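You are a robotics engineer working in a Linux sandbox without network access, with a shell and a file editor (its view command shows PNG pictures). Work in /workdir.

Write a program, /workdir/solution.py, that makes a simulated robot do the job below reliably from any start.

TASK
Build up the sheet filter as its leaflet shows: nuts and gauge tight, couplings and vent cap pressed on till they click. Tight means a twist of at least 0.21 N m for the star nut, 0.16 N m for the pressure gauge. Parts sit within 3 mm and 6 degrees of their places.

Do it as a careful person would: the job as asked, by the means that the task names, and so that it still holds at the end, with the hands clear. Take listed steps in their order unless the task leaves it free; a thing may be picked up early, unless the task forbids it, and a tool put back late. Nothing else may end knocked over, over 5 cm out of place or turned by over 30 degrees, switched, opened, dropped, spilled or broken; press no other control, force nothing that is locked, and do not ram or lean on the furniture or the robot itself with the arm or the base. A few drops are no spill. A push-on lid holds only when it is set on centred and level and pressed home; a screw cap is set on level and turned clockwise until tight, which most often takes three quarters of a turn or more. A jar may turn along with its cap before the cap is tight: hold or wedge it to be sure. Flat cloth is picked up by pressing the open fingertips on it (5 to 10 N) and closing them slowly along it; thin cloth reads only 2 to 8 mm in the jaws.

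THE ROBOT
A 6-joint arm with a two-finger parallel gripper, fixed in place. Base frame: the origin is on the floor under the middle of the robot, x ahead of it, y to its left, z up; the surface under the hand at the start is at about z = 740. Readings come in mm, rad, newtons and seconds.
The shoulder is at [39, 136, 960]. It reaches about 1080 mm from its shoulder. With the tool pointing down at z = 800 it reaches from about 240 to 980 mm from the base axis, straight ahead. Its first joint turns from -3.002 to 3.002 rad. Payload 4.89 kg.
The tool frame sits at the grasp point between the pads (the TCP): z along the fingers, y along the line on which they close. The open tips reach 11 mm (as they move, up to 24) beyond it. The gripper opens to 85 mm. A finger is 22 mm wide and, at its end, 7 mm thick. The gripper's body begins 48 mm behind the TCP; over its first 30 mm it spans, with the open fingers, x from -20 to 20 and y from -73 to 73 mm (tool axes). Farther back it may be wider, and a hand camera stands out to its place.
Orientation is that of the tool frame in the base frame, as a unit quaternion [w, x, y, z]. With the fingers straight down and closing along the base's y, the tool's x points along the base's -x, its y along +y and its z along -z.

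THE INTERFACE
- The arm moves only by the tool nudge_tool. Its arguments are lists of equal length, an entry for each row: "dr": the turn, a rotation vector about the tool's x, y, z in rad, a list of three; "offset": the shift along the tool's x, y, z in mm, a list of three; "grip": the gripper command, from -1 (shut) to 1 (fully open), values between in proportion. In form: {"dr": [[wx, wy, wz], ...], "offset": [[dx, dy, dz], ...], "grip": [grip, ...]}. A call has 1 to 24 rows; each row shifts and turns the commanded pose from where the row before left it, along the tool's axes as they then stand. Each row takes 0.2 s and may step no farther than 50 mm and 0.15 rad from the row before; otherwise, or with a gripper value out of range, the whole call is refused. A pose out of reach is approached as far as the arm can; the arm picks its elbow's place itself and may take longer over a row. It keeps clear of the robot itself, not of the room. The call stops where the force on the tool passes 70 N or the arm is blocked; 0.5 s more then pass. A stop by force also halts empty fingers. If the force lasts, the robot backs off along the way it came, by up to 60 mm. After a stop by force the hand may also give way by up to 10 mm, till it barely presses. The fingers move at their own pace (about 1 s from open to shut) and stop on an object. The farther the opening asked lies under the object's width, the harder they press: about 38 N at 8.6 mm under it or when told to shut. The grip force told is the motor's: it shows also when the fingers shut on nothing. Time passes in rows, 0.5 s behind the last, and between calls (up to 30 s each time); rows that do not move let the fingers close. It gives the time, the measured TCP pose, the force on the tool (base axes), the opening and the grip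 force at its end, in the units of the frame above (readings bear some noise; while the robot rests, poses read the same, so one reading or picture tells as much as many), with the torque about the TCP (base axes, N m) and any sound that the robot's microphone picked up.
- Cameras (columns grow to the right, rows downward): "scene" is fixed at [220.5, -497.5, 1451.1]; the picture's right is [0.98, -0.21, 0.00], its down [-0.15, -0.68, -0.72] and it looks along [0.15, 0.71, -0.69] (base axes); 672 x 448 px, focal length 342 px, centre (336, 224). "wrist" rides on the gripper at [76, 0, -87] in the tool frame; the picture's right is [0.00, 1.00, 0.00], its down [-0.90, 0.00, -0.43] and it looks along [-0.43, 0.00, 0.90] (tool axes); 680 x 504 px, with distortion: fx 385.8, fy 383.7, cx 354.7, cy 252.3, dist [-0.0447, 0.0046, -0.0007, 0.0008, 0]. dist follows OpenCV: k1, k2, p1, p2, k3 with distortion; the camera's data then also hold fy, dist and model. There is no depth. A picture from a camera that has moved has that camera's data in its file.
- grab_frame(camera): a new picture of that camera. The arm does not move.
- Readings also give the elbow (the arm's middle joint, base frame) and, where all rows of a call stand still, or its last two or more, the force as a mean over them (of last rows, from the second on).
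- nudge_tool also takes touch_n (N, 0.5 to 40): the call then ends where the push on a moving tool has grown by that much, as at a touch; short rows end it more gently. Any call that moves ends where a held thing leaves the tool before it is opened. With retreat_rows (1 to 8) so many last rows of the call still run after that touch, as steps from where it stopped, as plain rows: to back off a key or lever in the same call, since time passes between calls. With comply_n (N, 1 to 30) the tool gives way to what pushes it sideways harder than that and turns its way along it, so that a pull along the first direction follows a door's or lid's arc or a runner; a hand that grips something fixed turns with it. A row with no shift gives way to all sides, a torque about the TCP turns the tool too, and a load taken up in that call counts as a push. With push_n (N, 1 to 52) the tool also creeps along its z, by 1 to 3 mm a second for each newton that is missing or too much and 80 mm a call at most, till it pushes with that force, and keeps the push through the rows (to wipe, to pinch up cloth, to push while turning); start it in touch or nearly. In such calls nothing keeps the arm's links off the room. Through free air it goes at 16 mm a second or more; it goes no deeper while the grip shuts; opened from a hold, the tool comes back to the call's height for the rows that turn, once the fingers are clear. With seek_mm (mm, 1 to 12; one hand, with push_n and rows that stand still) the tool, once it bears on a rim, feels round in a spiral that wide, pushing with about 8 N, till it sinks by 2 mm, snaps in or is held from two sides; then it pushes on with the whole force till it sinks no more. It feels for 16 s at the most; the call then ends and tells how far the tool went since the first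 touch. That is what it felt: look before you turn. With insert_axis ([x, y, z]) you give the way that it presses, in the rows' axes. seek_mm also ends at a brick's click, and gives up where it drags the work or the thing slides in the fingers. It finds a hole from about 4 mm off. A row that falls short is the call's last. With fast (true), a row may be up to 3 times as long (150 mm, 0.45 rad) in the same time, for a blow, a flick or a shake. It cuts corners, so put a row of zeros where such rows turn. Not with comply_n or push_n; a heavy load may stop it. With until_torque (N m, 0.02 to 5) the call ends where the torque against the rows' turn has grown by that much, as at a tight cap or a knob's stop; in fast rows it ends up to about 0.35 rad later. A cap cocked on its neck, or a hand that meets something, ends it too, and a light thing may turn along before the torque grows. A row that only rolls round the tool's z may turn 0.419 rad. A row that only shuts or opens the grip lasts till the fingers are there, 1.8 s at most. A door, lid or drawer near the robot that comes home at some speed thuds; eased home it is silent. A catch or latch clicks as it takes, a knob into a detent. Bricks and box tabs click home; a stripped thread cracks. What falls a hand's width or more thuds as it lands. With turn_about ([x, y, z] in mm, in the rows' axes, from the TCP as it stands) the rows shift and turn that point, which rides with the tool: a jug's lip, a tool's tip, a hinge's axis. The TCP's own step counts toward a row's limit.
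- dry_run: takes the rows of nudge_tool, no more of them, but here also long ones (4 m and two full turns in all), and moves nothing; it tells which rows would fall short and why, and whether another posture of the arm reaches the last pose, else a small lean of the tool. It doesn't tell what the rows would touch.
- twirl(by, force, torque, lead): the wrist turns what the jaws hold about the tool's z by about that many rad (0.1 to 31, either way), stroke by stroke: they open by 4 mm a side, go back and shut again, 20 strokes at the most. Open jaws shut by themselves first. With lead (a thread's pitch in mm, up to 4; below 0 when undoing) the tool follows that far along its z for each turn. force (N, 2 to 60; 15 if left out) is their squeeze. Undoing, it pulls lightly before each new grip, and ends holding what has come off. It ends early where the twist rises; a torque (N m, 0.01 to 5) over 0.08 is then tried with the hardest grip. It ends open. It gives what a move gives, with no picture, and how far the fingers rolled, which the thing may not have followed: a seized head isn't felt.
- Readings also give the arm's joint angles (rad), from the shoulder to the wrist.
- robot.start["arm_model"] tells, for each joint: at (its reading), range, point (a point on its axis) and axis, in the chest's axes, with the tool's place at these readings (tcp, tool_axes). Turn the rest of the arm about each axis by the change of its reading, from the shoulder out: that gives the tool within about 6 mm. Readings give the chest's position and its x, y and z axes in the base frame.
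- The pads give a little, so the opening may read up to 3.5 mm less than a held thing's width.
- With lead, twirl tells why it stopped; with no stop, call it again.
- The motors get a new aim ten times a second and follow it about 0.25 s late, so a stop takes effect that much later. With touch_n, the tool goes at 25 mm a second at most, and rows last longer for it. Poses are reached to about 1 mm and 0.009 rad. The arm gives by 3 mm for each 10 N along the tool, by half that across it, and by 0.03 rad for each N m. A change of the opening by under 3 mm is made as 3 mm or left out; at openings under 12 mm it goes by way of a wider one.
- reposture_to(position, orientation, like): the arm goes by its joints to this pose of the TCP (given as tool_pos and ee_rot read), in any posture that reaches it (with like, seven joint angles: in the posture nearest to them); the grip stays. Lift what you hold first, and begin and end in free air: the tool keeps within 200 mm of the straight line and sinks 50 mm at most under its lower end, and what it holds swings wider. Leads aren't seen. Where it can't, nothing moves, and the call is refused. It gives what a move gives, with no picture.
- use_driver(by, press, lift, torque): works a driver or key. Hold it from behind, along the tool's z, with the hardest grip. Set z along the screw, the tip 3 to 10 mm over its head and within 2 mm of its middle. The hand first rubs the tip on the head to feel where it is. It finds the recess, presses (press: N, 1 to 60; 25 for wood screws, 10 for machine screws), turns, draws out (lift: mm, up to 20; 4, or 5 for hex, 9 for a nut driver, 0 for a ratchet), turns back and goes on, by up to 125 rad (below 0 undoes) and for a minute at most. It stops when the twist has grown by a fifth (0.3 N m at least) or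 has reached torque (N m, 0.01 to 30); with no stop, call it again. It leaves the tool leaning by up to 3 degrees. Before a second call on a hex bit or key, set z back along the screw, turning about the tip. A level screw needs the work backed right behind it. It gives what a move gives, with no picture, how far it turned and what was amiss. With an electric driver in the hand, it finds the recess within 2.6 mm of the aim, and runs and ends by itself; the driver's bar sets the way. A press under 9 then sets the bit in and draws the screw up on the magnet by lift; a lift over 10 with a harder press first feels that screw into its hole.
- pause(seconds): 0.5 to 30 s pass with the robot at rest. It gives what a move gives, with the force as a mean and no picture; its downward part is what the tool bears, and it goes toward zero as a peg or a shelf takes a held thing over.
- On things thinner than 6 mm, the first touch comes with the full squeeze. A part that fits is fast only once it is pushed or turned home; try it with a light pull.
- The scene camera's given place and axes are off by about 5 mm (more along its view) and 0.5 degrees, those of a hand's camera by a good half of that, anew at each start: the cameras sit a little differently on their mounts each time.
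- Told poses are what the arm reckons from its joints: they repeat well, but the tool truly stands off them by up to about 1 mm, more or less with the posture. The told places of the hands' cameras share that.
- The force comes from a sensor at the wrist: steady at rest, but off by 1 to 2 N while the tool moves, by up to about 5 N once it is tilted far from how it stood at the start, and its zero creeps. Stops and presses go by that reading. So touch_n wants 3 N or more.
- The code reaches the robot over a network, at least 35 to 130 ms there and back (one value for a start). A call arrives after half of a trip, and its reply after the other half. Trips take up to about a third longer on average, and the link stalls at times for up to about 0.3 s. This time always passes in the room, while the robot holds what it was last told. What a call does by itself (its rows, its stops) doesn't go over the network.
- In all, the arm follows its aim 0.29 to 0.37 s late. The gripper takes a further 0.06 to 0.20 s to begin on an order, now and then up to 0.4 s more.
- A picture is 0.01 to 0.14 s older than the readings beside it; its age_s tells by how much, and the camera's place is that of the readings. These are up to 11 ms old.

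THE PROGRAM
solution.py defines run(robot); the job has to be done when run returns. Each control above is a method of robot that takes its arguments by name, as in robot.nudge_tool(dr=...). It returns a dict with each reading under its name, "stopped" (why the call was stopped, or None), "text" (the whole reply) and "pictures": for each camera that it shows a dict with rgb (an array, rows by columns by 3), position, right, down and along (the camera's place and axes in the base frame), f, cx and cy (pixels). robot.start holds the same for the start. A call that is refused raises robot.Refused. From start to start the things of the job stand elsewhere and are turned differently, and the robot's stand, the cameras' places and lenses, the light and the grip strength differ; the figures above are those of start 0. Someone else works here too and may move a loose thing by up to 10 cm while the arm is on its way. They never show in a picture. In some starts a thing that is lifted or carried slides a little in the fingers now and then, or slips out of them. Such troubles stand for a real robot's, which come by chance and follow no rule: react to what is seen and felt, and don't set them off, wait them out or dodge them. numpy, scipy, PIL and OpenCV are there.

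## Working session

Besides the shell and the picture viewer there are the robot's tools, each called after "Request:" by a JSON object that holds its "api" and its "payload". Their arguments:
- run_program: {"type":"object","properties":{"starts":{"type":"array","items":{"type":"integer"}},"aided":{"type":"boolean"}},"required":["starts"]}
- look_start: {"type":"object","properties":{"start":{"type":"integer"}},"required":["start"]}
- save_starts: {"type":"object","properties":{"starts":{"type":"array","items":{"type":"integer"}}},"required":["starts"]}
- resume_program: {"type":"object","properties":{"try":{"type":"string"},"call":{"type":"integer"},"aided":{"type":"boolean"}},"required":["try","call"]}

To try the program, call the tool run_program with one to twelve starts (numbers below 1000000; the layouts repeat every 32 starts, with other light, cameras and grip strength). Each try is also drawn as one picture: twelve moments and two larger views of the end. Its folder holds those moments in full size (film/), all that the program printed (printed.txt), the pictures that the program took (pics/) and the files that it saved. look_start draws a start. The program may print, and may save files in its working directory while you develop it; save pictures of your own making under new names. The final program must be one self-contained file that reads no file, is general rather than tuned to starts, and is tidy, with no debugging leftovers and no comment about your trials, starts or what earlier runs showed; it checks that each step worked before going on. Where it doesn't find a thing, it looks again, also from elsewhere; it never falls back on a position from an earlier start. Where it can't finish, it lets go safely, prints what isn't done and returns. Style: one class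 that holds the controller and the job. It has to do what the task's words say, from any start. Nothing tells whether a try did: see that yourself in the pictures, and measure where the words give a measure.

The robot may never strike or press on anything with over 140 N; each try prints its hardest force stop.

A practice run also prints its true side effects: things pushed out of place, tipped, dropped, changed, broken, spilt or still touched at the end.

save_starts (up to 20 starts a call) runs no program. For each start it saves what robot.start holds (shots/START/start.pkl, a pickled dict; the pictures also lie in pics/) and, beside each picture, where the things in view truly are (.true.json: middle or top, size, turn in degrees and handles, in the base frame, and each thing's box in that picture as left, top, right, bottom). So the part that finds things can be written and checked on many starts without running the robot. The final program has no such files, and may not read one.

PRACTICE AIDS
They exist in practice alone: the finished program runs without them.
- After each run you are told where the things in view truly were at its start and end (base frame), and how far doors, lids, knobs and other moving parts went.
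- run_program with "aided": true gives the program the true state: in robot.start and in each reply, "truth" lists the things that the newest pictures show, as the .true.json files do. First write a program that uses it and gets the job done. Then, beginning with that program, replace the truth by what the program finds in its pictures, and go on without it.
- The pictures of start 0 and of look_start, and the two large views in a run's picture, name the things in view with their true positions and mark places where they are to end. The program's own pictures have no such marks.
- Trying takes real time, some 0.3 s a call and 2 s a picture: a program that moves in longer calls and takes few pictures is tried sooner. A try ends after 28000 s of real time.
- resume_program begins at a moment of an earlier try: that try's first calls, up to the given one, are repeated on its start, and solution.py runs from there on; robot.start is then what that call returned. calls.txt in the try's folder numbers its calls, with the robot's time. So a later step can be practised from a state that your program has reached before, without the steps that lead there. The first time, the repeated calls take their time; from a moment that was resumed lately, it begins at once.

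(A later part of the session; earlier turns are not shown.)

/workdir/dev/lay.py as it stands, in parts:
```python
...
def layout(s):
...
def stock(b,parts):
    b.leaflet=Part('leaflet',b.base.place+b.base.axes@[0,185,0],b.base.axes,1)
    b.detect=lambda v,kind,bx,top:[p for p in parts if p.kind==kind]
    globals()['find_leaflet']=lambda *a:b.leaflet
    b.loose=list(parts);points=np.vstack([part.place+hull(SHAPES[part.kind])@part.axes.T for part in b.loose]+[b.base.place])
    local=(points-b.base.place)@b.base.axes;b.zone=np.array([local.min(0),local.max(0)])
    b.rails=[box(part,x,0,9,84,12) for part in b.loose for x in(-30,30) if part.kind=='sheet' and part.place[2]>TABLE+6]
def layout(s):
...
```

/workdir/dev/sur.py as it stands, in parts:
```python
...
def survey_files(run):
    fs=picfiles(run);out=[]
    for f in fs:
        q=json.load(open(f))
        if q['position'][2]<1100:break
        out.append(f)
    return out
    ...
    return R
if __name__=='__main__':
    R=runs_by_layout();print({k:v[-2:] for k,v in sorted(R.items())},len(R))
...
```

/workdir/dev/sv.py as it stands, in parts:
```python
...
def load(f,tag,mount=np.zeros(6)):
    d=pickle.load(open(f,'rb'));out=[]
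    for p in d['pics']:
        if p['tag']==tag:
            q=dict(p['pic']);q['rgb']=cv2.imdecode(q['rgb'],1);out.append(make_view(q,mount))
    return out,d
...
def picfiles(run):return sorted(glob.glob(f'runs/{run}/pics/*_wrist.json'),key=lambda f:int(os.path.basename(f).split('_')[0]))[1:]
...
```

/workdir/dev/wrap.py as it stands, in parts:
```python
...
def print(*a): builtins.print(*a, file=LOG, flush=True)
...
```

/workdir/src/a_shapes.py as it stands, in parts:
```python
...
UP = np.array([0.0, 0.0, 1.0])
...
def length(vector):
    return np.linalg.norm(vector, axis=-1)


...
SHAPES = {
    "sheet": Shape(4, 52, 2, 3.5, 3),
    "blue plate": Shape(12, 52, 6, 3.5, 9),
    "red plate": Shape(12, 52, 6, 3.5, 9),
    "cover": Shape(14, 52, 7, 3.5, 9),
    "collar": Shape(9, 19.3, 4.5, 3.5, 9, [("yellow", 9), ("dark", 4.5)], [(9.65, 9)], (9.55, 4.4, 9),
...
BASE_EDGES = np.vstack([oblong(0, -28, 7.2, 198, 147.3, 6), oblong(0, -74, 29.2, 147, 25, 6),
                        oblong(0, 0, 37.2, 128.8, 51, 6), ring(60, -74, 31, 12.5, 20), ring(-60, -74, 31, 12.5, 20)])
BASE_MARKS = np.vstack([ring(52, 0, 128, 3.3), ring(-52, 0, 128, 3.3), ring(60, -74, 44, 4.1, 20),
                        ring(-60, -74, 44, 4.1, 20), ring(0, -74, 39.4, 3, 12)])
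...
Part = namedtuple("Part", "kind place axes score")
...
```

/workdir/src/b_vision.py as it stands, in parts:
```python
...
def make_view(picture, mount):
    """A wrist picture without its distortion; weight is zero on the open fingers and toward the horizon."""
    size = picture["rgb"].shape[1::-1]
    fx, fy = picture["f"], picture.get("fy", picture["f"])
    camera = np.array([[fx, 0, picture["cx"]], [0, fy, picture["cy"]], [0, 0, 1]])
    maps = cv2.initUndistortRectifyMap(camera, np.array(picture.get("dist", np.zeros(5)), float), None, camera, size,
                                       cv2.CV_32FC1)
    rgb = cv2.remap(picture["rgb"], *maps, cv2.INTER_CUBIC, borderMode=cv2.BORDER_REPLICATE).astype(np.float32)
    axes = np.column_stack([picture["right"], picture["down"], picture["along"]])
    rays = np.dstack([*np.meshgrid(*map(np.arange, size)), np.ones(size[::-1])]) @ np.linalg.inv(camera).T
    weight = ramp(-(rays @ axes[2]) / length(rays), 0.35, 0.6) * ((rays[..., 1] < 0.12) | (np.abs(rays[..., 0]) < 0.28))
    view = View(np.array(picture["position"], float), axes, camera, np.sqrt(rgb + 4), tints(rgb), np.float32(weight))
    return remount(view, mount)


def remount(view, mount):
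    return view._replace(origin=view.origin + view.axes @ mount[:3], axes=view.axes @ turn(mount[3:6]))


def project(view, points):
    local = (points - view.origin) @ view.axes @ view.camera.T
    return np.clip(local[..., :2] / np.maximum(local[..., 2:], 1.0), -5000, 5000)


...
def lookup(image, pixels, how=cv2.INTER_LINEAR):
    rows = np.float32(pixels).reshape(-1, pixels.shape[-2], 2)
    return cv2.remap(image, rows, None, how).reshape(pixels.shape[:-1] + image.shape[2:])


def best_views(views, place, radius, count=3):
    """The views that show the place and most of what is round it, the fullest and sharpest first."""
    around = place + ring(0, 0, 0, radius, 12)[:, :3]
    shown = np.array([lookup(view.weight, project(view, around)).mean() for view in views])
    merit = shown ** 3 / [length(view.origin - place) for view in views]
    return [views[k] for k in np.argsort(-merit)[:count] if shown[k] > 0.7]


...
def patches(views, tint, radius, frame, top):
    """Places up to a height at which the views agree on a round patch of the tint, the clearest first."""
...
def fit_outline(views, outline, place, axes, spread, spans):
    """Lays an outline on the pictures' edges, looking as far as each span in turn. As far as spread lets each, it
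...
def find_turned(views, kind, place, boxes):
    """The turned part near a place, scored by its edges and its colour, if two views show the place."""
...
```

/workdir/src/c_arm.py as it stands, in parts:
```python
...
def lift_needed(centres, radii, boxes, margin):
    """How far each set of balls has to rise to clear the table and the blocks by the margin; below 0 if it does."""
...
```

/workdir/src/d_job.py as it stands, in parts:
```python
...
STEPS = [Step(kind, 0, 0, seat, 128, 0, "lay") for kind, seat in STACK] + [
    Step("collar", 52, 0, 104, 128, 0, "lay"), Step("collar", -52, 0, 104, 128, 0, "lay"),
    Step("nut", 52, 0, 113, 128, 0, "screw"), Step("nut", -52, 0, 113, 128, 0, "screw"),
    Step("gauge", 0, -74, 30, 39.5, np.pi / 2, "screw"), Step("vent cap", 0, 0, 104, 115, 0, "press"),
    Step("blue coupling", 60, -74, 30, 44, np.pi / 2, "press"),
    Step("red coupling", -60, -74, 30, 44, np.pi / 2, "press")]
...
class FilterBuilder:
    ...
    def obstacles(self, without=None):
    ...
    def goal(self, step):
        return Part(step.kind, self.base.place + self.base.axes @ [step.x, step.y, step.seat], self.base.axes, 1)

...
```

Request:
{"api": "run_program", "payload": {"starts": [224,225,226,227,228,229,230,231,239]}}

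```text
start 224: the program ran to its end; ended at 1517 s after 565 calls; force stops 0; side effects: none; picture: runs/046_start224/film.png
truly, at the start (base frame, mm): filter sheet middle [357.0, 477.0, 754.0], turned -56.0 degrees; filter plate middle [562.0, 97.0, 746.0], turned 84.0 degrees; filter sheet middle [425.0, 524.0, 754.0], turned -56.0 degrees; filter plate middle [472.0, 257.0, 746.0], turned -50.0 degrees; filter sheet middle [492.0, 570.0, 754.0], turned -56.0 degrees; filter plate middle [785.0, 223.0, 746.0], turned -13.0 degrees; filter sheet middle [560.0, 616.0, 754.0], turned -56.0 degrees; pressure cover middle [789.0, 383.0, 752.0], turned 136.0 degrees; thrust collar middle [934.0, 323.0, 744.0], turned -93.0 degrees; thrust collar middle [677.0, 37.0, 744.0], turned 88.0 degrees; star nut middle [752.0, 79.0, 750.0], turned 137.0 degrees; star nut middle [972.0, 220.0, 750.0], turned -116.0 degrees; pressure gauge middle [158.0, 402.0, 755.0], turned -73.0 degrees; hose coupling middle [371.0, 353.0, 750.0], turned -63.0 degrees; hose coupling middle [292.0, 389.0, 750.0], turned -71.0 degrees; vent cap middle [724.0, 480.0, 749.0], turned -147.0 degrees
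truly, at the end (base frame, mm): filter sheet middle [598.0, 386.0, 828.0], turned 135.0 degrees; filter plate middle [597.0, 387.0, 788.0], turned -45.0 degrees; filter sheet middle [597.0, 386.0, 780.0], turned 135.0 degrees; filter plate middle [597.0, 385.0, 804.0], turned -45.0 degrees; filter sheet middle [598.0, 386.0, 812.0], turned 135.0 degrees; filter plate middle [597.0, 386.0, 820.0], turned -45.0 degrees; pressure cover middle [597.0, 386.0, 842.0], turned 135.0 degrees; thrust collar middle [560.0, 423.0, 848.0], turned -159.0 degrees; thrust collar middle [634.0, 349.0, 848.0], turned 54.0 degrees; star nut middle [561.0, 422.0, 862.0], turned 30.0 degrees; star nut middle [634.0, 349.0, 862.0], turned 170.0 degrees; pressure gauge middle [545.0, 333.0, 785.0], turned -110.0 degrees; hose coupling middle [503.0, 376.0, 792.0], turned 180.0 degrees; hose coupling middle [588.0, 291.0, 792.0], turned -109.0 degrees; vent cap middle [597.0, 386.0, 853.0], turned 135.0 degrees; sheet rest middle [459.0, 547.0, 746.0], turned -56.0 degrees
collar: the collar slipped out of the fingers
blue coupling: the jaws did not close on the blue coupling
The filter is built up.

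start 225: the program ran to its end; ended at 3126 s after 1336 calls; force stops 0; side effects: none; picture: runs/046_start225/film.png
truly, at the start (base frame, mm): filter sheet middle [345.0, 542.0, 754.0], turned -48.0 degrees; filter plate middle [595.0, 215.0, 746.0], turned 176.0 degrees; filter sheet middle [406.0, 596.0, 754.0], turned -48.0 degrees; filter plate middle [694.0, 290.0, 746.0], turned -46.0 degrees; filter sheet middle [466.0, 651.0, 754.0], turned -48.0 degrees; filter plate middle [797.0, 351.0, 746.0], turned -40.0 degrees; filter sheet middle [527.0, 706.0, 754.0], turned -48.0 degrees; pressure cover middle [866.0, 421.0, 752.0], turned -43.0 degrees; thrust collar middle [861.0, 236.0, 744.0], turned -143.0 degrees; thrust collar middle [700.0, 559.0, 744.0], turned 56.0 degrees; star nut middle [820.0, 160.0, 750.0], turned -71.0 degrees; star nut middle [939.0, 316.0, 750.0], turned -39.0 degrees; pressure gauge middle [345.0, 723.0, 755.0], turned 126.0 degrees; hose coupling middle [602.0, 624.0, 750.0], turned -60.0 degrees; hose coupling middle [466.0, 435.0, 750.0], turned 2.0 degrees; vent cap middle [583.0, 733.0, 749.0], turned -123.0 degrees
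truly, at the end (base frame, mm): filter sheet middle [634.0, 492.0, 828.0], turned 135.0 degrees; filter plate middle [633.0, 492.0, 820.0], turned 135.0 degrees; filter sheet middle [633.0, 492.0, 812.0], turned 135.0 degrees; filter plate middle [632.0, 492.0, 804.0], turned -45.0 degrees; filter sheet middle [633.0, 492.0, 796.0], turned 135.0 degrees; filter plate middle [633.0, 492.0, 788.0], turned -45.0 degrees; filter sheet middle [634.0, 492.0, 780.0], turned 135.0 degrees; pressure cover middle [633.0, 491.0, 842.0], turned -45.0 degrees; thrust collar middle [596.0, 528.0, 848.0], turned 158.0 degrees; thrust collar middle [670.0, 455.0, 848.0], turned 23.0 degrees; star nut middle [596.0, 528.0, 863.0], turned -73.0 degrees; star nut middle [670.0, 455.0, 863.0], turned -68.0 degrees; pressure gauge middle [444.0, 607.0, 763.0], turned -18.0 degrees; hose coupling middle [602.0, 624.0, 750.0], turned -60.0 degrees; hose coupling middle [466.0, 435.0, 750.0], turned 2.0 degrees; vent cap middle [583.0, 733.0, 749.0], turned -123.0 degrees
sheet: the sheet slipped out of the fingers
blue plate: the blue plate slipped out of the fingers
blue plate: the blue plate slipped out of the fingers
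blue plate: the fingers met something on their way to the blue plate
cover: the cover slipped out of the fingers
gauge: the gauge slipped out of the fingers
gauge: no gauge is to be seen
gauge: no gauge is to be seen
gauge: no gauge is to be seen
gauge: no gauge is to be seen
gauge: no gauge is to be seen
gauge: no gauge is to be seen
gauge: no gauge is to be seen
gauge: no gauge is to be seen
gauge: no gauge is to be seen
gauge: no gauge is to be seen
gauge: no gauge is to be seen
gauge: no gauge is to be seen
gauge: no gauge is to be seen
Stopped: the gauge could not be fitted. Not fitted: gauge, vent cap, blue coupling, red coupling

start 226: the program ran to its end; ended at 1437 s after 547 calls; force stops 0; side effects: none; picture: runs/046_start226/film.png
truly, at the start (base frame, mm): filter sheet middle [373.0, 451.0, 754.0], turned -28.0 degrees; filter plate middle [686.0, 109.0, 746.0], turned 163.0 degrees; filter sheet middle [412.0, 523.0, 754.0], turned -28.0 degrees; filter plate middle [770.0, 213.0, 746.0], turned -53.0 degrees; filter sheet middle [451.0, 595.0, 754.0], turned -28.0 degrees; filter plate middle [803.0, 307.0, 746.0], turned -41.0 degrees; filter sheet middle [490.0, 667.0, 754.0], turned -28.0 degrees; pressure cover middle [784.0, 450.0, 752.0], turned -50.0 degrees; thrust collar middle [595.0, 256.0, 744.0], turned -22.0 degrees; thrust collar middle [643.0, 1.0, 744.0], turned -152.0 degrees; star nut middle [821.0, 91.0, 750.0], turned -111.0 degrees; pressure gauge middle [350.0, 679.0, 755.0], turned 51.0 degrees; mash bag middle [898.0, 22.0, 766.0], turned -45.0 degrees
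truly, at the end (base frame, mm): filter sheet middle [632.0, 422.0, 812.0], turned -45.0 degrees; filter plate middle [633.0, 421.0, 820.0], turned 135.0 degrees; filter sheet middle [633.0, 421.0, 828.0], turned -45.0 degrees; filter plate middle [633.0, 422.0, 804.0], turned -45.0 degrees; filter sheet middle [633.0, 421.0, 796.0], turned -45.0 degrees; filter plate middle [634.0, 421.0, 788.0], turned -45.0 degrees; filter sheet middle [632.0, 421.0, 780.0], turned -45.0 degrees; pressure cover middle [634.0, 421.0, 842.0], turned -45.0 degrees; thrust collar middle [669.0, 384.0, 848.0], turned -71.0 degrees; thrust collar middle [596.0, 458.0, 848.0], turned 172.0 degrees; star nut middle [596.0, 458.0, 863.0], turned -80.0 degrees; star nut middle [669.0, 384.0, 863.0], turned 49.0 degrees; pressure gauge middle [580.0, 369.0, 785.0], turned 15.0 degrees; hose coupling middle [538.0, 411.0, 792.0], turned 104.0 degrees; hose coupling middle [623.0, 326.0, 792.0], turned -45.0 degrees; vent cap middle [634.0, 421.0, 853.0], turned -142.0 degrees
The filter is built up.

start 227: the program ran to its end; ended at 1560 s after 547 calls; force stops 0; side effects: none; picture: runs/046_start227/film.png
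truly, at the start (base frame, mm): filter sheet middle [527.0, 418.0, 754.0], turned -41.0 degrees; filter plate middle [959.0, 64.0, 746.0], turned -119.0 degrees; filter sheet middle [582.0, 479.0, 754.0], turned -41.0 degrees; filter plate middle [923.0, 211.0, 746.0], turned -171.0 degrees; filter sheet middle [636.0, 541.0, 754.0], turned -41.0 degrees; filter plate middle [739.0, 65.0, 746.0], turned -121.0 degrees; filter sheet middle [690.0, 602.0, 754.0], turned -41.0 degrees; pressure cover middle [993.0, 306.0, 752.0], turned -52.0 degrees; thrust collar middle [1021.0, 168.0, 744.0], turned 117.0 degrees; thrust collar middle [871.0, 99.0, 744.0], turned -98.0 degrees; star nut middle [846.0, 413.0, 750.0], turned -87.0 degrees; star nut middle [1098.0, 219.0, 750.0], turned 166.0 degrees; pressure gauge middle [492.0, 262.0, 755.0], turned -93.0 degrees; hose coupling middle [654.0, 197.0, 750.0], turned 46.0 degrees; hose coupling middle [772.0, 536.0, 750.0], turned 82.0 degrees; vent cap middle [642.0, 404.0, 749.0], turned 119.0 degrees
truly, at the end (base frame, mm): filter sheet middle [775.0, 350.0, 796.0], turned -45.0 degrees; filter plate middle [774.0, 350.0, 820.0], turned 135.0 degrees; filter sheet middle [775.0, 350.0, 812.0], turned -45.0 degrees; filter plate middle [774.0, 349.0, 804.0], turned 135.0 degrees; filter sheet middle [775.0, 350.0, 828.0], turned -45.0 degrees; filter plate middle [775.0, 350.0, 788.0], turned 135.0 degrees; filter sheet middle [774.0, 350.0, 780.0], turned -45.0 degrees; pressure cover middle [774.0, 350.0, 842.0], turned 134.0 degrees; thrust collar middle [738.0, 387.0, 848.0], turned 43.0 degrees; thrust collar middle [811.0, 313.0, 848.0], turned -160.0 degrees; star nut middle [811.0, 313.0, 863.0],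 turned -135.0 degrees; star nut middle [738.0, 387.0, 863.0], turned 160.0 degrees; pressure gauge middle [722.0, 298.0, 785.0], turned -60.0 degrees; hose coupling middle [680.0, 340.0, 792.0], turned -117.0 degrees; hose coupling middle [765.0, 256.0, 792.0], turned 120.0 degrees; vent cap middle [774.0, 350.0, 853.0], turned 56.0 degrees
collar: the collar slipped out of the fingers
blue coupling: the jaws did not close on the blue coupling
The filter is built up.

start 228: the program ran to its end; ended at 2529 s after 1104 calls; force stops 0; side effects: none; picture: runs/046_start228/film.png
truly, at the start (base frame, mm): filter sheet middle [512.0, 442.0, 754.0], turned -45.0 degrees; filter plate middle [880.0, 242.0, 746.0], turned -139.0 degrees; filter sheet middle [570.0, 500.0, 754.0], turned -45.0 degrees; filter plate middle [550.0, 226.0, 746.0], turned -104.0 degrees; filter sheet middle [628.0, 558.0, 754.0], turned -45.0 degrees; filter plate middle [806.0, 9.0, 746.0], turned -171.0 degrees; filter sheet middle [686.0, 616.0, 754.0], turned -45.0 degrees; pressure cover middle [846.0, 418.0, 752.0], turned -23.0 degrees; thrust collar middle [685.0, 176.0, 744.0], turned 121.0 degrees; thrust collar middle [991.0, 158.0, 744.0], turned 136.0 degrees; star nut middle [1067.0, 285.0, 750.0], turned -99.0 degrees; star nut middle [888.0, 82.0, 750.0], turned -139.0 degrees; pressure gauge middle [696.0, 729.0, 755.0], turned -149.0 degrees; hose coupling middle [410.0, 512.0, 750.0], turned 157.0 degrees; hose coupling middle [511.0, 599.0, 750.0], turned 150.0 degrees; sheet rest middle [599.0, 529.0, 746.0], turned -45.0 degrees
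truly, at the end (base frame, mm): filter sheet middle [739.0, 386.0, 812.0], turned -45.0 degrees; filter plate middle [739.0, 386.0, 788.0], turned 135.0 degrees; filter sheet middle [739.0, 386.0, 780.0], turned -45.0 degrees; filter plate middle [739.0, 385.0, 804.0], turned 135.0 degrees; filter sheet middle [739.0, 386.0, 828.0], turned -45.0 degrees; filter plate middle [739.0, 386.0, 820.0], turned 135.0 degrees; filter sheet middle [740.0, 385.0, 796.0], turned -45.0 degrees; pressure cover middle [739.0, 386.0, 842.0], turned -45.0 degrees; thrust collar middle [775.0, 349.0, 848.0], turned 66.0 degrees; thrust collar middle [701.0, 422.0, 848.0], turned 92.0 degrees; star nut middle [776.0, 349.0, 863.0], turned -143.0 degrees; star nut middle [702.0, 422.0, 863.0], turned -149.0 degrees; pressure gauge middle [568.0, 563.0, 763.0], turned -117.0 degrees; hose coupling middle [410.0, 512.0, 750.0], turned 157.0 degrees; sheet rest middle [600.0, 529.0, 746.0], turned -45.0 degrees; filter leaflet middle [942.0, 563.0, 873.0], turned -45.0 degrees
gauge: the gauge slipped out of the fingers
gauge: no gauge is to be seen
gauge: no gauge is to be seen
gauge: no gauge is to be seen
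gauge: no gauge is to be seen
gauge: no gauge is to be seen
gauge: no gauge is to be seen
gauge: no gauge is to be seen
gauge: no gauge is to be seen
gauge: no gauge is to be seen
gauge: no gauge is to be seen
gauge: no gauge is to be seen
gauge: no gauge is to be seen
gauge: no gauge is to be seen
Stopped: the gauge could not be fitted. Not fitted: gauge, vent cap, blue coupling, red coupling

start 229: the program ran to its end; ended at 1490 s after 569 calls; force stops 0; side effects: none; picture: runs/046_start229/film.png
truly, at the start (base frame, mm): filter sheet middle [372.0, 453.0, 754.0], turned -48.0 degrees; filter plate middle [467.0, 274.0, 746.0], turned -43.0 degrees; filter sheet middle [433.0, 508.0, 754.0], turned -48.0 degrees; filter plate middle [944.0, 215.0, 746.0], turned -124.0 degrees; filter sheet middle [493.0, 563.0, 754.0], turned -48.0 degrees; filter plate middle [680.0, 199.0, 746.0], turned -27.0 degrees; filter sheet middle [554.0, 618.0, 754.0], turned -48.0 degrees; pressure cover middle [816.0, 329.0, 752.0], turned -44.0 degrees; thrust collar middle [748.0, 101.0, 744.0], turned 146.0 degrees; thrust collar middle [474.0, 150.0, 744.0], turned -37.0 degrees; star nut middle [693.0, -3.0, 750.0], turned 82.0 degrees; pressure gauge middle [349.0, 578.0, 755.0], turned -96.0 degrees; mash bag middle [863.0, -13.0, 766.0], turned -45.0 degrees
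truly, at the end (base frame, mm): filter sheet middle [598.0, 386.0, 780.0], turned -45.0 degrees; filter plate middle [597.0, 386.0, 788.0], turned -45.0 degrees; filter sheet middle [598.0, 386.0, 812.0], turned -45.0 degrees; filter plate middle [598.0, 386.0, 804.0], turned 135.0 degrees; filter sheet middle [597.0, 386.0, 796.0], turned -45.0 degrees; filter plate middle [597.0, 387.0, 820.0], turned -45.0 degrees; filter sheet middle [598.0, 386.0, 828.0], turned -45.0 degrees; pressure cover middle [598.0, 387.0, 842.0], turned -45.0 degrees; thrust collar middle [634.0, 349.0, 848.0], turned 112.0 degrees; thrust collar middle [560.0, 423.0, 848.0], turned -81.0 degrees; star nut middle [634.0, 349.0, 863.0], turned 153.0 degrees; star nut middle [561.0, 422.0, 863.0], turned 71.0 degrees; pressure gauge middle [545.0, 333.0, 785.0], turned -92.0 degrees; hose coupling middle [503.0, 376.0, 792.0], turned -95.0 degrees; hose coupling middle [588.0, 291.0, 792.0], turned -62.0 degrees; vent cap middle [598.0, 387.0, 853.0], turned -113.0 degrees
The filter is built up.

start 230: the program ran to its end; ended at 1373 s after 518 calls; force stops 0; side effects: none; picture: runs/046_start230/film.png
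truly, at the start (base frame, mm): filter sheet middle [350.0, 380.0, 754.0], turned -48.0 degrees; filter plate middle [653.0, -75.0, 746.0], turned 11.0 degrees; filter sheet middle [411.0, 435.0, 754.0], turned -48.0 degrees; filter plate middle [431.0, 233.0, 746.0], turned -127.0 degrees; filter sheet middle [472.0, 490.0, 754.0], turned -48.0 degrees; filter plate middle [772.0, 280.0, 746.0], turned 95.0 degrees; filter sheet middle [533.0, 544.0, 754.0], turned -48.0 degrees; pressure cover middle [506.0, 110.0, 752.0], turned 61.0 degrees; thrust collar middle [736.0, 47.0, 744.0], turned -156.0 degrees; thrust collar middle [693.0, 25.0, 744.0], turned 12.0 degrees; star nut middle [959.0, 199.0, 750.0], turned -136.0 degrees; star nut middle [713.0, 173.0, 750.0], turned -4.0 degrees; pressure gauge middle [375.0, 630.0, 755.0], turned 108.0 degrees; hose coupling middle [485.0, 665.0, 750.0], turned 43.0 degrees; hose coupling middle [250.0, 301.0, 750.0], turned 7.0 degrees; vent cap middle [628.0, 446.0, 749.0], turned 17.0 degrees
truly, at the end (base frame, mm): filter sheet middle [598.0, 315.0, 796.0], turned -45.0 degrees; filter plate middle [597.0, 316.0, 820.0], turned -45.0 degrees; filter sheet middle [597.0, 315.0, 780.0], turned -45.0 degrees; filter plate middle [598.0, 315.0, 804.0], turned 135.0 degrees; filter sheet middle [598.0, 315.0, 828.0], turned -45.0 degrees; filter plate middle [598.0, 315.0, 788.0], turned -45.0 degrees; filter sheet middle [598.0, 316.0, 812.0], turned -45.0 degrees; pressure cover middle [598.0, 315.0, 842.0], turned -45.0 degrees; thrust collar middle [560.0, 351.0, 848.0], turned 167.0 degrees; thrust collar middle [634.0, 278.0, 848.0], turned -23.0 degrees; star nut middle [634.0, 278.0, 863.0], turned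 -124.0 degrees; star nut middle [561.0, 352.0, 863.0], turned -7.0 degrees; pressure gauge middle [545.0, 263.0, 785.0], turned 69.0 degrees; hose coupling middle [503.0, 305.0, 792.0], turned -127.0 degrees; hose coupling middle [588.0, 220.0, 792.0], turned -157.0 degrees; vent cap middle [598.0, 315.0, 853.0], turned -62.0 degrees
The filter is built up.

start 231: the program ran to its end; ended at 1552 s after 565 calls; force stops 0; side effects: none; picture: runs/046_start231/film.png
truly, at the start (base frame, mm): filter sheet middle [861.0, -309.0, 754.0], turned 73.0 degrees; filter plate middle [907.0, -72.0, 746.0], turned 175.0 degrees; filter sheet middle [782.0, -284.0, 754.0], turned 73.0 degrees; filter plate middle [824.0, 140.0, 746.0], turned -106.0 degrees; filter sheet middle [704.0, -260.0, 754.0], turned 73.0 degrees; filter plate middle [582.0, 154.0, 746.0], turned 85.0 degrees; filter sheet middle [626.0, -236.0, 754.0], turned 73.0 degrees; pressure cover middle [591.0, -74.0, 752.0], turned 78.0 degrees; thrust collar middle [570.0, 254.0, 744.0], turned -27.0 degrees; star nut middle [889.0, 252.0, 750.0], turned 167.0 degrees; star nut middle [426.0, 267.0, 750.0], turned -88.0 degrees; pressure gauge middle [512.0, -418.0, 755.0], turned -154.0 degrees; hose coupling middle [707.0, -416.0, 750.0], turned 155.0 degrees; hose coupling middle [545.0, -328.0, 750.0], turned 120.0 degrees; vent cap middle [628.0, -496.0, 749.0], turned 172.0 degrees
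truly, at the end (base frame, mm): filter sheet middle [706.0, -50.0, 828.0], turned 90.0 degrees; filter plate middle [705.0, -50.0, 788.0], turned 90.0 degrees; filter plate middle [706.0, -50.0, 804.0], turned 90.0 degrees; filter sheet middle [705.0, -51.0, 796.0], turned 90.0 degrees; filter plate middle [705.0, -50.0, 820.0], turned -90.0 degrees; filter sheet middle [705.0, -50.0, 812.0], turned 90.0 degrees; pressure cover middle [706.0, -50.0, 842.0], turned 90.0 degrees; thrust collar middle [705.0, 3.0, 848.0], turned -122.0 degrees; star nut middle [705.0, 2.0, 863.0], turned 120.0 degrees; star nut middle [705.0, -102.0, 863.0], turned -82.0 degrees; pressure gauge middle [779.0, -50.0, 785.0], turned -87.0 degrees; hose coupling middle [779.0, -110.0, 792.0], turned -68.0 degrees; hose coupling middle [779.0, 10.0, 792.0], turned 67.0 degrees; vent cap middle [706.0, -50.0, 853.0], turned 128.0 degrees; sheet rest middle [743.0, -272.0, 746.0], turned 73.0 degrees; filter leaflet middle [423.0, -46.0, 873.0], turned 90.0 degrees
blue plate: the fingers met something on their way to the blue plate
The filter is built up.

start 239: the program ran to its end; ended at 1292 s after 512 calls; force stops 0; side effects: none; picture: runs/046_start239/film.png
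truly, at the start (base frame, mm): filter sheet middle [310.0, 364.0, 754.0], turned -51.0 degrees; filter plate middle [456.0, 110.0, 746.0], turned 172.0 degrees; filter sheet middle [374.0, 416.0, 754.0], turned -51.0 degrees; filter plate middle [662.0, 36.0, 746.0], turned -129.0 degrees; filter sheet middle [437.0, 468.0, 754.0], turned -51.0 degrees; filter plate middle [988.0, 153.0, 746.0], turned 1.0 degrees; filter sheet middle [501.0, 521.0, 754.0], turned -51.0 degrees; pressure cover middle [791.0, 222.0, 752.0], turned 0.0 degrees; thrust collar middle [541.0, 171.0, 744.0], turned 110.0 degrees; thrust collar middle [743.0, 3.0, 744.0], turned 50.0 degrees; star nut middle [686.0, 407.0, 750.0], turned -95.0 degrees; star nut middle [670.0, 148.0, 750.0], turned 145.0 degrees; pressure gauge middle [415.0, 288.0, 755.0], turned -38.0 degrees; hose coupling middle [357.0, 548.0, 750.0], turned -82.0 degrees; hose coupling middle [505.0, 607.0, 750.0], turned 138.0 degrees; vent cap middle [262.0, 323.0, 749.0], turned 3.0 degrees
truly, at the end (base frame, mm): filter sheet middle [597.0, 315.0, 796.0], turned -45.0 degrees; filter plate middle [598.0, 315.0, 820.0], turned 135.0 degrees; filter sheet middle [598.0, 314.0, 828.0], turned -45.0 degrees; filter plate middle [598.0, 314.0, 804.0], turned 135.0 degrees; filter sheet middle [597.0, 314.0, 780.0], turned -45.0 degrees; filter plate middle [598.0, 315.0, 788.0], turned -45.0 degrees; filter sheet middle [598.0, 315.0, 812.0], turned -45.0 degrees; pressure cover middle [598.0, 315.0, 842.0], turned -45.0 degrees; thrust collar middle [560.0, 351.0, 848.0], turned 68.0 degrees; thrust collar middle [634.0, 278.0, 848.0], turned 24.0 degrees; star nut middle [634.0, 278.0, 863.0], turned -123.0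 degrees; star nut middle [561.0, 351.0, 863.0], turned 112.0 degrees; pressure gauge middle [545.0, 262.0, 785.0], turned -4.0 degrees; hose coupling middle [503.0, 305.0, 792.0], turned 130.0 degrees; hose coupling middle [587.0, 220.0, 792.0], turned -80.0 degrees; vent cap middle [598.0, 315.0, 853.0], turned -81.0 degrees
The filter is built up.
```

```bash
cd /workdir; export OMP_NUM_THREADS=1 OPENBLAS_NUM_THREADS=1; cat > dev/g1.py <<'E'
from dev.sur import *
for run,pt in (('046_start225',[444,607,763]),('046_start228',[568,563,763])):
    fs=picfiles(run);pt=np.array(pt,float);rows=[]
    for i,f in enumerate(fs):
        q=json.load(open(f));A=np.column_stack([q['right'],q['down'],q['along']]);l=(pt-q['position'])@A
        u,v=q['cx']+q['f']*l[0]/l[2],q['cy']+q['f']*l[1]/l[2]
        if l[2]>0 and 40<u<640 and 40<v<300:rows.append((i,f,u,v,l[2]))
    print(run,len(fs),[(i,round(d)) for i,f,u,v,d in rows if d<330])
    rows=[r for r in rows if r[0]>len(fs)*0.2]
    sel=sorted(rows,key=lambda r:r[4])[:4]+rows[-12:]
    T=[]
    for i,f,u,v,d in sel:
        im=cv2.imread(f[:-4]+'png');h=int(50*385/d);c=cv2.getRectSubPix(im,(2*h,2*h),(u,v));c=cv2.resize(c,(230,230),interpolation=cv2.INTER_CUBIC)
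        cv2.putText(c,f'{i} {d:.0f}',(3,15),0,.5,(0,255,255),1);T.append(c)
    cv2.imwrite(f'/tmp/g{run}.png',np.vstack([np.hstack(T[:8]),np.hstack(T[8:16])]))
cv2.imwrite('/tmp/g.png',np.vstack([cv2.imread('/tmp/g046_start225.png'),cv2.imread('/tmp/g046_start228.png')]))
E
python -m dev.g1
```

```text
046_start225 558 [(22, 194), (33, 196), (34, 196), (39, 197), (40, 198), (51, 197), (77, 214), (78, 215), (87, 314), (88, 314), (105, 278), (107, 320), (109, 322), (111, 321), (176, 278), (301, 323), (453, 311), (504, 322), (506, 322)]
046_start228 454 [(21, 187), (22, 186), (27, 207), (34, 188), (39, 183), (40, 183), (63, 190), (64, 190), (65, 230), (66, 229), (74, 330), (75, 323), (76, 323), (152, 322), (176, 286), (323, 286), (325, 324), (327, 324), (329, 324), (349, 286), (351, 325), (353, 325), (399, 286), (401, 324), (403, 325), (405, 325)]
```

View /tmp/g.png

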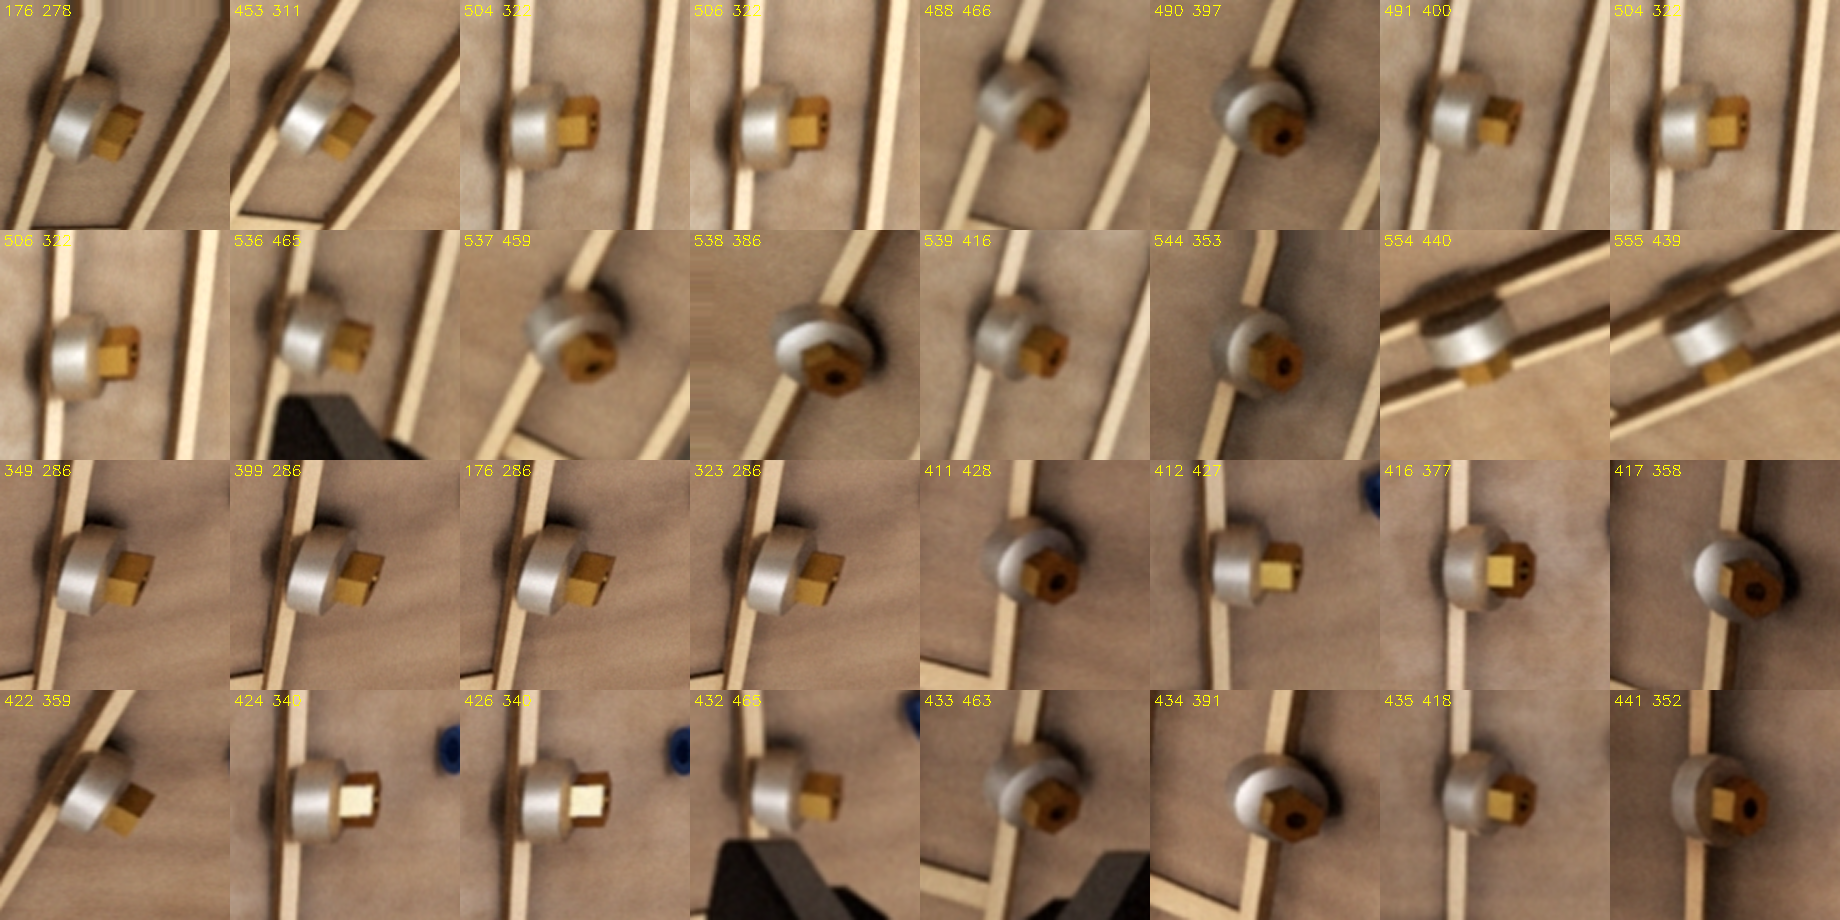

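```bash
cd /workdir; export OMP_NUM_THREADS=1 OPENBLAS_NUM_THREADS=1; cat > dev/g2.py <<'E'
from dev.sur import *
def setup(run):
    s=int(run.split('start')[1])%32;b,parts=layout(s);stock(b,parts);del b.detect
    fs=picfiles(run);n=len(survey_files(run));far=[pic(f) for f in fs[:n]];views=[pic(f) for f in fs[n:n+5]]
    middle=b.base.place+b.base.axes@[0,-30,0];fit=b.base;spread=[6,6,0,0,0,0.03,0.3,3,3,6,.005,.005,.005]
    views=[v for v in views if lookup(v.weight,project(v,middle[None]))[0]>0.5]
    for outline,spans,fv in ((BASE_EDGES,(12,8,5,3,2),[]),(BASE_MARKS,(2.5,1.5,1),far)):
        seen=[remount(v,b.mount) for v in views+best_views(fv,middle+50*UP,70)]
        fit=fit_outline(seen,outline,fit.place,fit.axes,spread,spans);b.mount=b.mount+fit.mount
    b.base=Part('base',fit.place,fit.axes,1);b.fitted=[b.goal(x) for x in STEPS[:12]];b.loose=[]
    groups=[];z=[json.load(open(f))['position'][2]>1100 for f in fs]
    i=60
    while i<len(fs):
        if all(z[i:i+8]) and i+8<len(fs):
            j=i
            while j<len(fs) and z[j]:j+=1
            groups.append((i,min(j+8,len(fs))));i=j
        else:i+=1
    return b,fs,groups,fit.hits
CASES=(('046_start225',[444,607,763],(77,79)),('046_start228',[568,563,763],(65,67)))
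if __name__=='__main__':
  run,pt,near=CASES[int(sys.argv[1])];pt=np.array(pt,float)
  b,fs,groups,h=setup(run);print(run,h,b.mount,groups[:4])
  for a,e in [near]+groups[:3]:
    V=[pic(f,b.mount) for f in fs[a:e]]
    for cue in (('white',15),('yellow',9),('yellow',15),('odd',15)):
        P=patches(V,*cue,b.base,144);P=P[lift_needed(P[:,None],0,b.obstacles(),0)<7];d=length(P-pt)
        print('  ',a,cue,len(P),[(int(k),(P[k]-pt).round()) for k in np.flatnonzero(d<30)])
    g=SHAPES['gauge']
    for rests in (g.rests,(105,),(120,),(130,),(140,),(150,)):
        SHAPES['gauge']=g._replace(rests=rests);t=time.time();p=find_turned(V,'gauge',pt+[0,0,0],b.obstacles())
        if p:print('     ',rests,(p.place+15*p.axes[:,2]-pt).round(1),p.axes[:,2],round(p.score,2),round(time.time()-t,2))
    SHAPES['gauge']=g
E
(python -m dev.g2 0 > /tmp/s0.txt 2>&1 &  python -m dev.g2 1 > /tmp/s1.txt 2>&1; wait); cat /tmp/s0.txt /tmp/s1.txt
```

```text
046_start225 0.8669950738916257 [-0.94  0.95 -4.31  0.    0.01  0.  ] [(89, 112), (136, 158), (158, 183), (183, 207)]
   77 ('white', 15) 6 []
   77 ('yellow', 9) 6 [(0, array([-4.,  3.,  9.]))]
   77 ('yellow', 15) 4 [(1, array([-4.,  6.,  1.]))]
   77 ('odd', 15) 8 [(1, array([-2.,  7., -3.]))]
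      (0, 64, 90, 180) [ 2.6  0.3 -6.7] [ 0.31 -0.84  0.44] 0.17 0.12
      (105,) [ 3.7 -2.  -2.2] [ 0.62 -0.74 -0.26] 0.18 0.07
      (120,) [ 0.9 -1.  -0.3] [ 0.56 -0.66 -0.5 ] 0.28 0.07
      (130,) [ 0.6 -0.7  0.1] [ 0.49 -0.59 -0.64] 0.38 0.08
      (140,) [-0.2  0.5 -0.3] [ 0.49 -0.41 -0.77] 0.25 0.08
      (150,) [-0.3  0.6 -1.3] [ 0.38 -0.32 -0.87] 0.17 0.08
   89 ('white', 15) 40 [(8, array([10., -8.,  1.]))]
   89 ('yellow', 9) 18 [(0, array([-5.,  4.,  5.]))]
   89 ('yellow', 15) 6 [(0, array([-5.,  4.,  5.]))]
   89 ('odd', 15) 97 [(12, array([-4.,  3.,  5.]))]
      (0, 64, 90, 180) [ 7.7 -0.6 -5.3] [-0.64  0.77  0.  ] 0.17 0.2
      (105,) [ 2.  -3.7 -2.2] [ 0.74 -0.62 -0.26] 0.2 0.11
      (120,) [ 0.9 -2.6 -0.3] [ 0.56 -0.66 -0.5 ] 0.27 0.13
      (130,) [-0.2 -0.7  0.1] [ 0.49 -0.59 -0.64] 0.32 0.12
      (140,) [-2.1  1.  -0.3] [ 0.41 -0.49 -0.77] 0.22 0.11
      (150,) [12.3 -9.6 -1.3] [-0.5   0.   -0.87] 0.19 0.12
   136 ('white', 15) 41 [(6, array([10., -8.,  1.]))]
   136 ('yellow', 9) 10 [(0, array([-5.,  4.,  5.]))]
   136 ('yellow', 15) 5 [(0, array([-5.,  4.,  5.]))]
   136 ('odd', 15) 94 [(16, array([-4.,  3.,  5.]))]
      (0, 64, 90, 180) [-4.6 -8.7 -6.7] [0.78 0.45 0.44] 0.15 0.27
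      (105,) [ 2.9 -2.  -2.2] [ 0.62 -0.74 -0.26] 0.2 0.17
      (120,) [ 0.1 -1.  -0.3] [ 0.56 -0.66 -0.5 ] 0.28 0.17
      (130,) [ 0.6 -0.7  0.1] [ 0.49 -0.59 -0.64] 0.35 0.18
      (140,) [-0.2  0.5 -0.3] [ 0.49 -0.41 -0.77] 0.28 0.16
      (150,) [-0.6  1.8 -1.3] [ 0.43 -0.25 -0.87] 0.22 0.16
   158 ('white', 15) 38 [(8, array([  9., -10.,   5.]))]
   158 ('yellow', 9) 13 [(0, array([-4.,  3.,  9.]))]
   158 ('yellow', 15) 5 [(0, array([-4.,  3.,  9.]))]
   158 ('odd', 15) 76 [(24, array([-4.,  3.,  5.]))]
      (0, 64, 90, 180) [-0.8  0.8 -6.7] [ 0.58 -0.69  0.44] 0.2 0.22
      (105,) [ 2.9 -4.4 -2.2] [ 0.62 -0.74 -0.26] 0.18 0.12
      (120,) [ 1.7 -1.8 -0.3] [ 0.56 -0.66 -0.5 ] 0.28 0.14
      (130,) [-0.2 -0.7  0.1] [ 0.49 -0.59 -0.64] 0.36 0.15
      (140,) [-1.3  0.2 -0.3] [ 0.41 -0.49 -0.77] 0.24 0.15
      (150,) [-1.4  1.1 -1.3] [ 0.32 -0.38 -0.87] 0.17 0.16
046_start228 0.8771551724137931 [-0.62  1.43 -0.28 -0.01  0.    0.  ] [(77, 103), (133, 159), (159, 183), (183, 209)]
   65 ('white', 15) 5 [(0, array([11., -9.,  1.]))]
   65 ('yellow', 9) 2 [(0, array([-6., -0., 13.]))]
   65 ('yellow', 15) 1 [(0, array([-3.,  8., -3.]))]
   65 ('odd', 15) 11 [(2, array([-2., 10., -7.]))]
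      (0, 64, 90, 180) [ 2.9  2.2 -6.7] [ 0.16 -0.89  0.44] 0.16 0.13
      (105,) [ 2.2 -0.5 -2.2] [ 0.48 -0.84 -0.26] 0.19 0.07
      (120,) [ 0.9  0.6 -0.3] [ 0.56 -0.66 -0.5 ] 0.29 0.07
      (130,) [-0.9  0.2  0.1] [ 0.59 -0.49 -0.64] 0.34 0.07
      (140,) [-1.5  3.  -0.3] [ 0.56 -0.32 -0.77] 0.18 0.08
      (150,) [ 0.3 -9.4 -1.3] [-0.38  0.32 -0.87] 0.1 0.08
   77 ('white', 15) 45 [(9, array([ 9., -7.,  1.]))]
   77 ('yellow', 9) 17 [(0, array([-9., -0., 13.]))]
   77 ('yellow', 15) 9 [(0, array([-6.,  3.,  9.]))]
   77 ('odd', 15) 92 [(4, array([-5.,  4.,  5.]))]
      (0, 64, 90, 180) [ 0.9  1.4 -6.7] [ 0.45 -0.78  0.44] 0.2 0.23
      (105,) [ 2.1 -1.2 -2.2] [ 0.62 -0.74 -0.26] 0.18 0.12
      (120,) [ 0.1  0.6 -0.3] [ 0.56 -0.66 -0.5 ] 0.28 0.14
      (130,) [-0.1  0.2  0.1] [ 0.59 -0.49 -0.64] 0.3 0.12
      (140,) [-1.   0.5 -0.3] [ 0.49 -0.41 -0.77] 0.23 0.12
      (150,) [-3.   1.1 -1.3] [ 0.32 -0.38 -0.87] 0.14 0.13
   133 ('white', 15) 35 [(8, array([11., -9.,  1.]))]
   133 ('yellow', 9) 16 [(0, array([-8.,  1.,  9.]))]
   133 ('yellow', 15) 8 [(0, array([-5.,  4.,  5.]))]
   133 ('odd', 15) 82 [(3, array([-3.,  6.,  1.]))]
      (0, 64, 90, 180) [ 3.2  4.8 -6.7] [-0.58  0.69  0.44] 0.24 0.3
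      (105,) [ 9.2  9.1 -2.2] [-0.74 -0.62 -0.26] 0.22 0.15
      (120,) [ 0.9 -0.2 -0.3] [ 0.56 -0.66 -0.5 ] 0.33 0.15
      (130,) [-0.9  0.2  0.1] [ 0.59 -0.49 -0.64] 0.33 0.18
      (140,) [-2.6  2.1 -0.3] [ 0.49 -0.41 -0.77] 0.25 0.14
      (150,) [11.5 -9.6 -1.3] [-0.5   0.   -0.87] 0.18 0.16
   159 ('white', 15) 39 [(6, array([  9., -10.,   5.]))]
   159 ('yellow', 9) 19 [(0, array([-6.,  3.,  9.]))]
   159 ('yellow', 15) 9 [(0, array([-5.,  4.,  9.]))]
   159 ('odd', 15) 84 [(6, array([-3.,  6.,  5.]))]
      (0, 64, 90, 180) [-0.8  0.  -6.7] [ 0.69 -0.58  0.44] 0.23 0.21
      (105,) [ 3.7 -2.8 -2.2] [ 0.62 -0.74 -0.26] 0.2 0.12
      (120,) [ 0.1  0.6 -0.3] [ 0.56 -0.66 -0.5 ] 0.28 0.13
      (130,) [-0.9  0.2  0.1] [ 0.59 -0.49 -0.64] 0.31 0.14
      (140,) [-2.1  1.  -0.3] [ 0.41 -0.49 -0.77] 0.21 0.15
      (150,) [ 3.8 -5.1 -1.3] [-0.32  0.38 -0.87] 0.17 0.14
```

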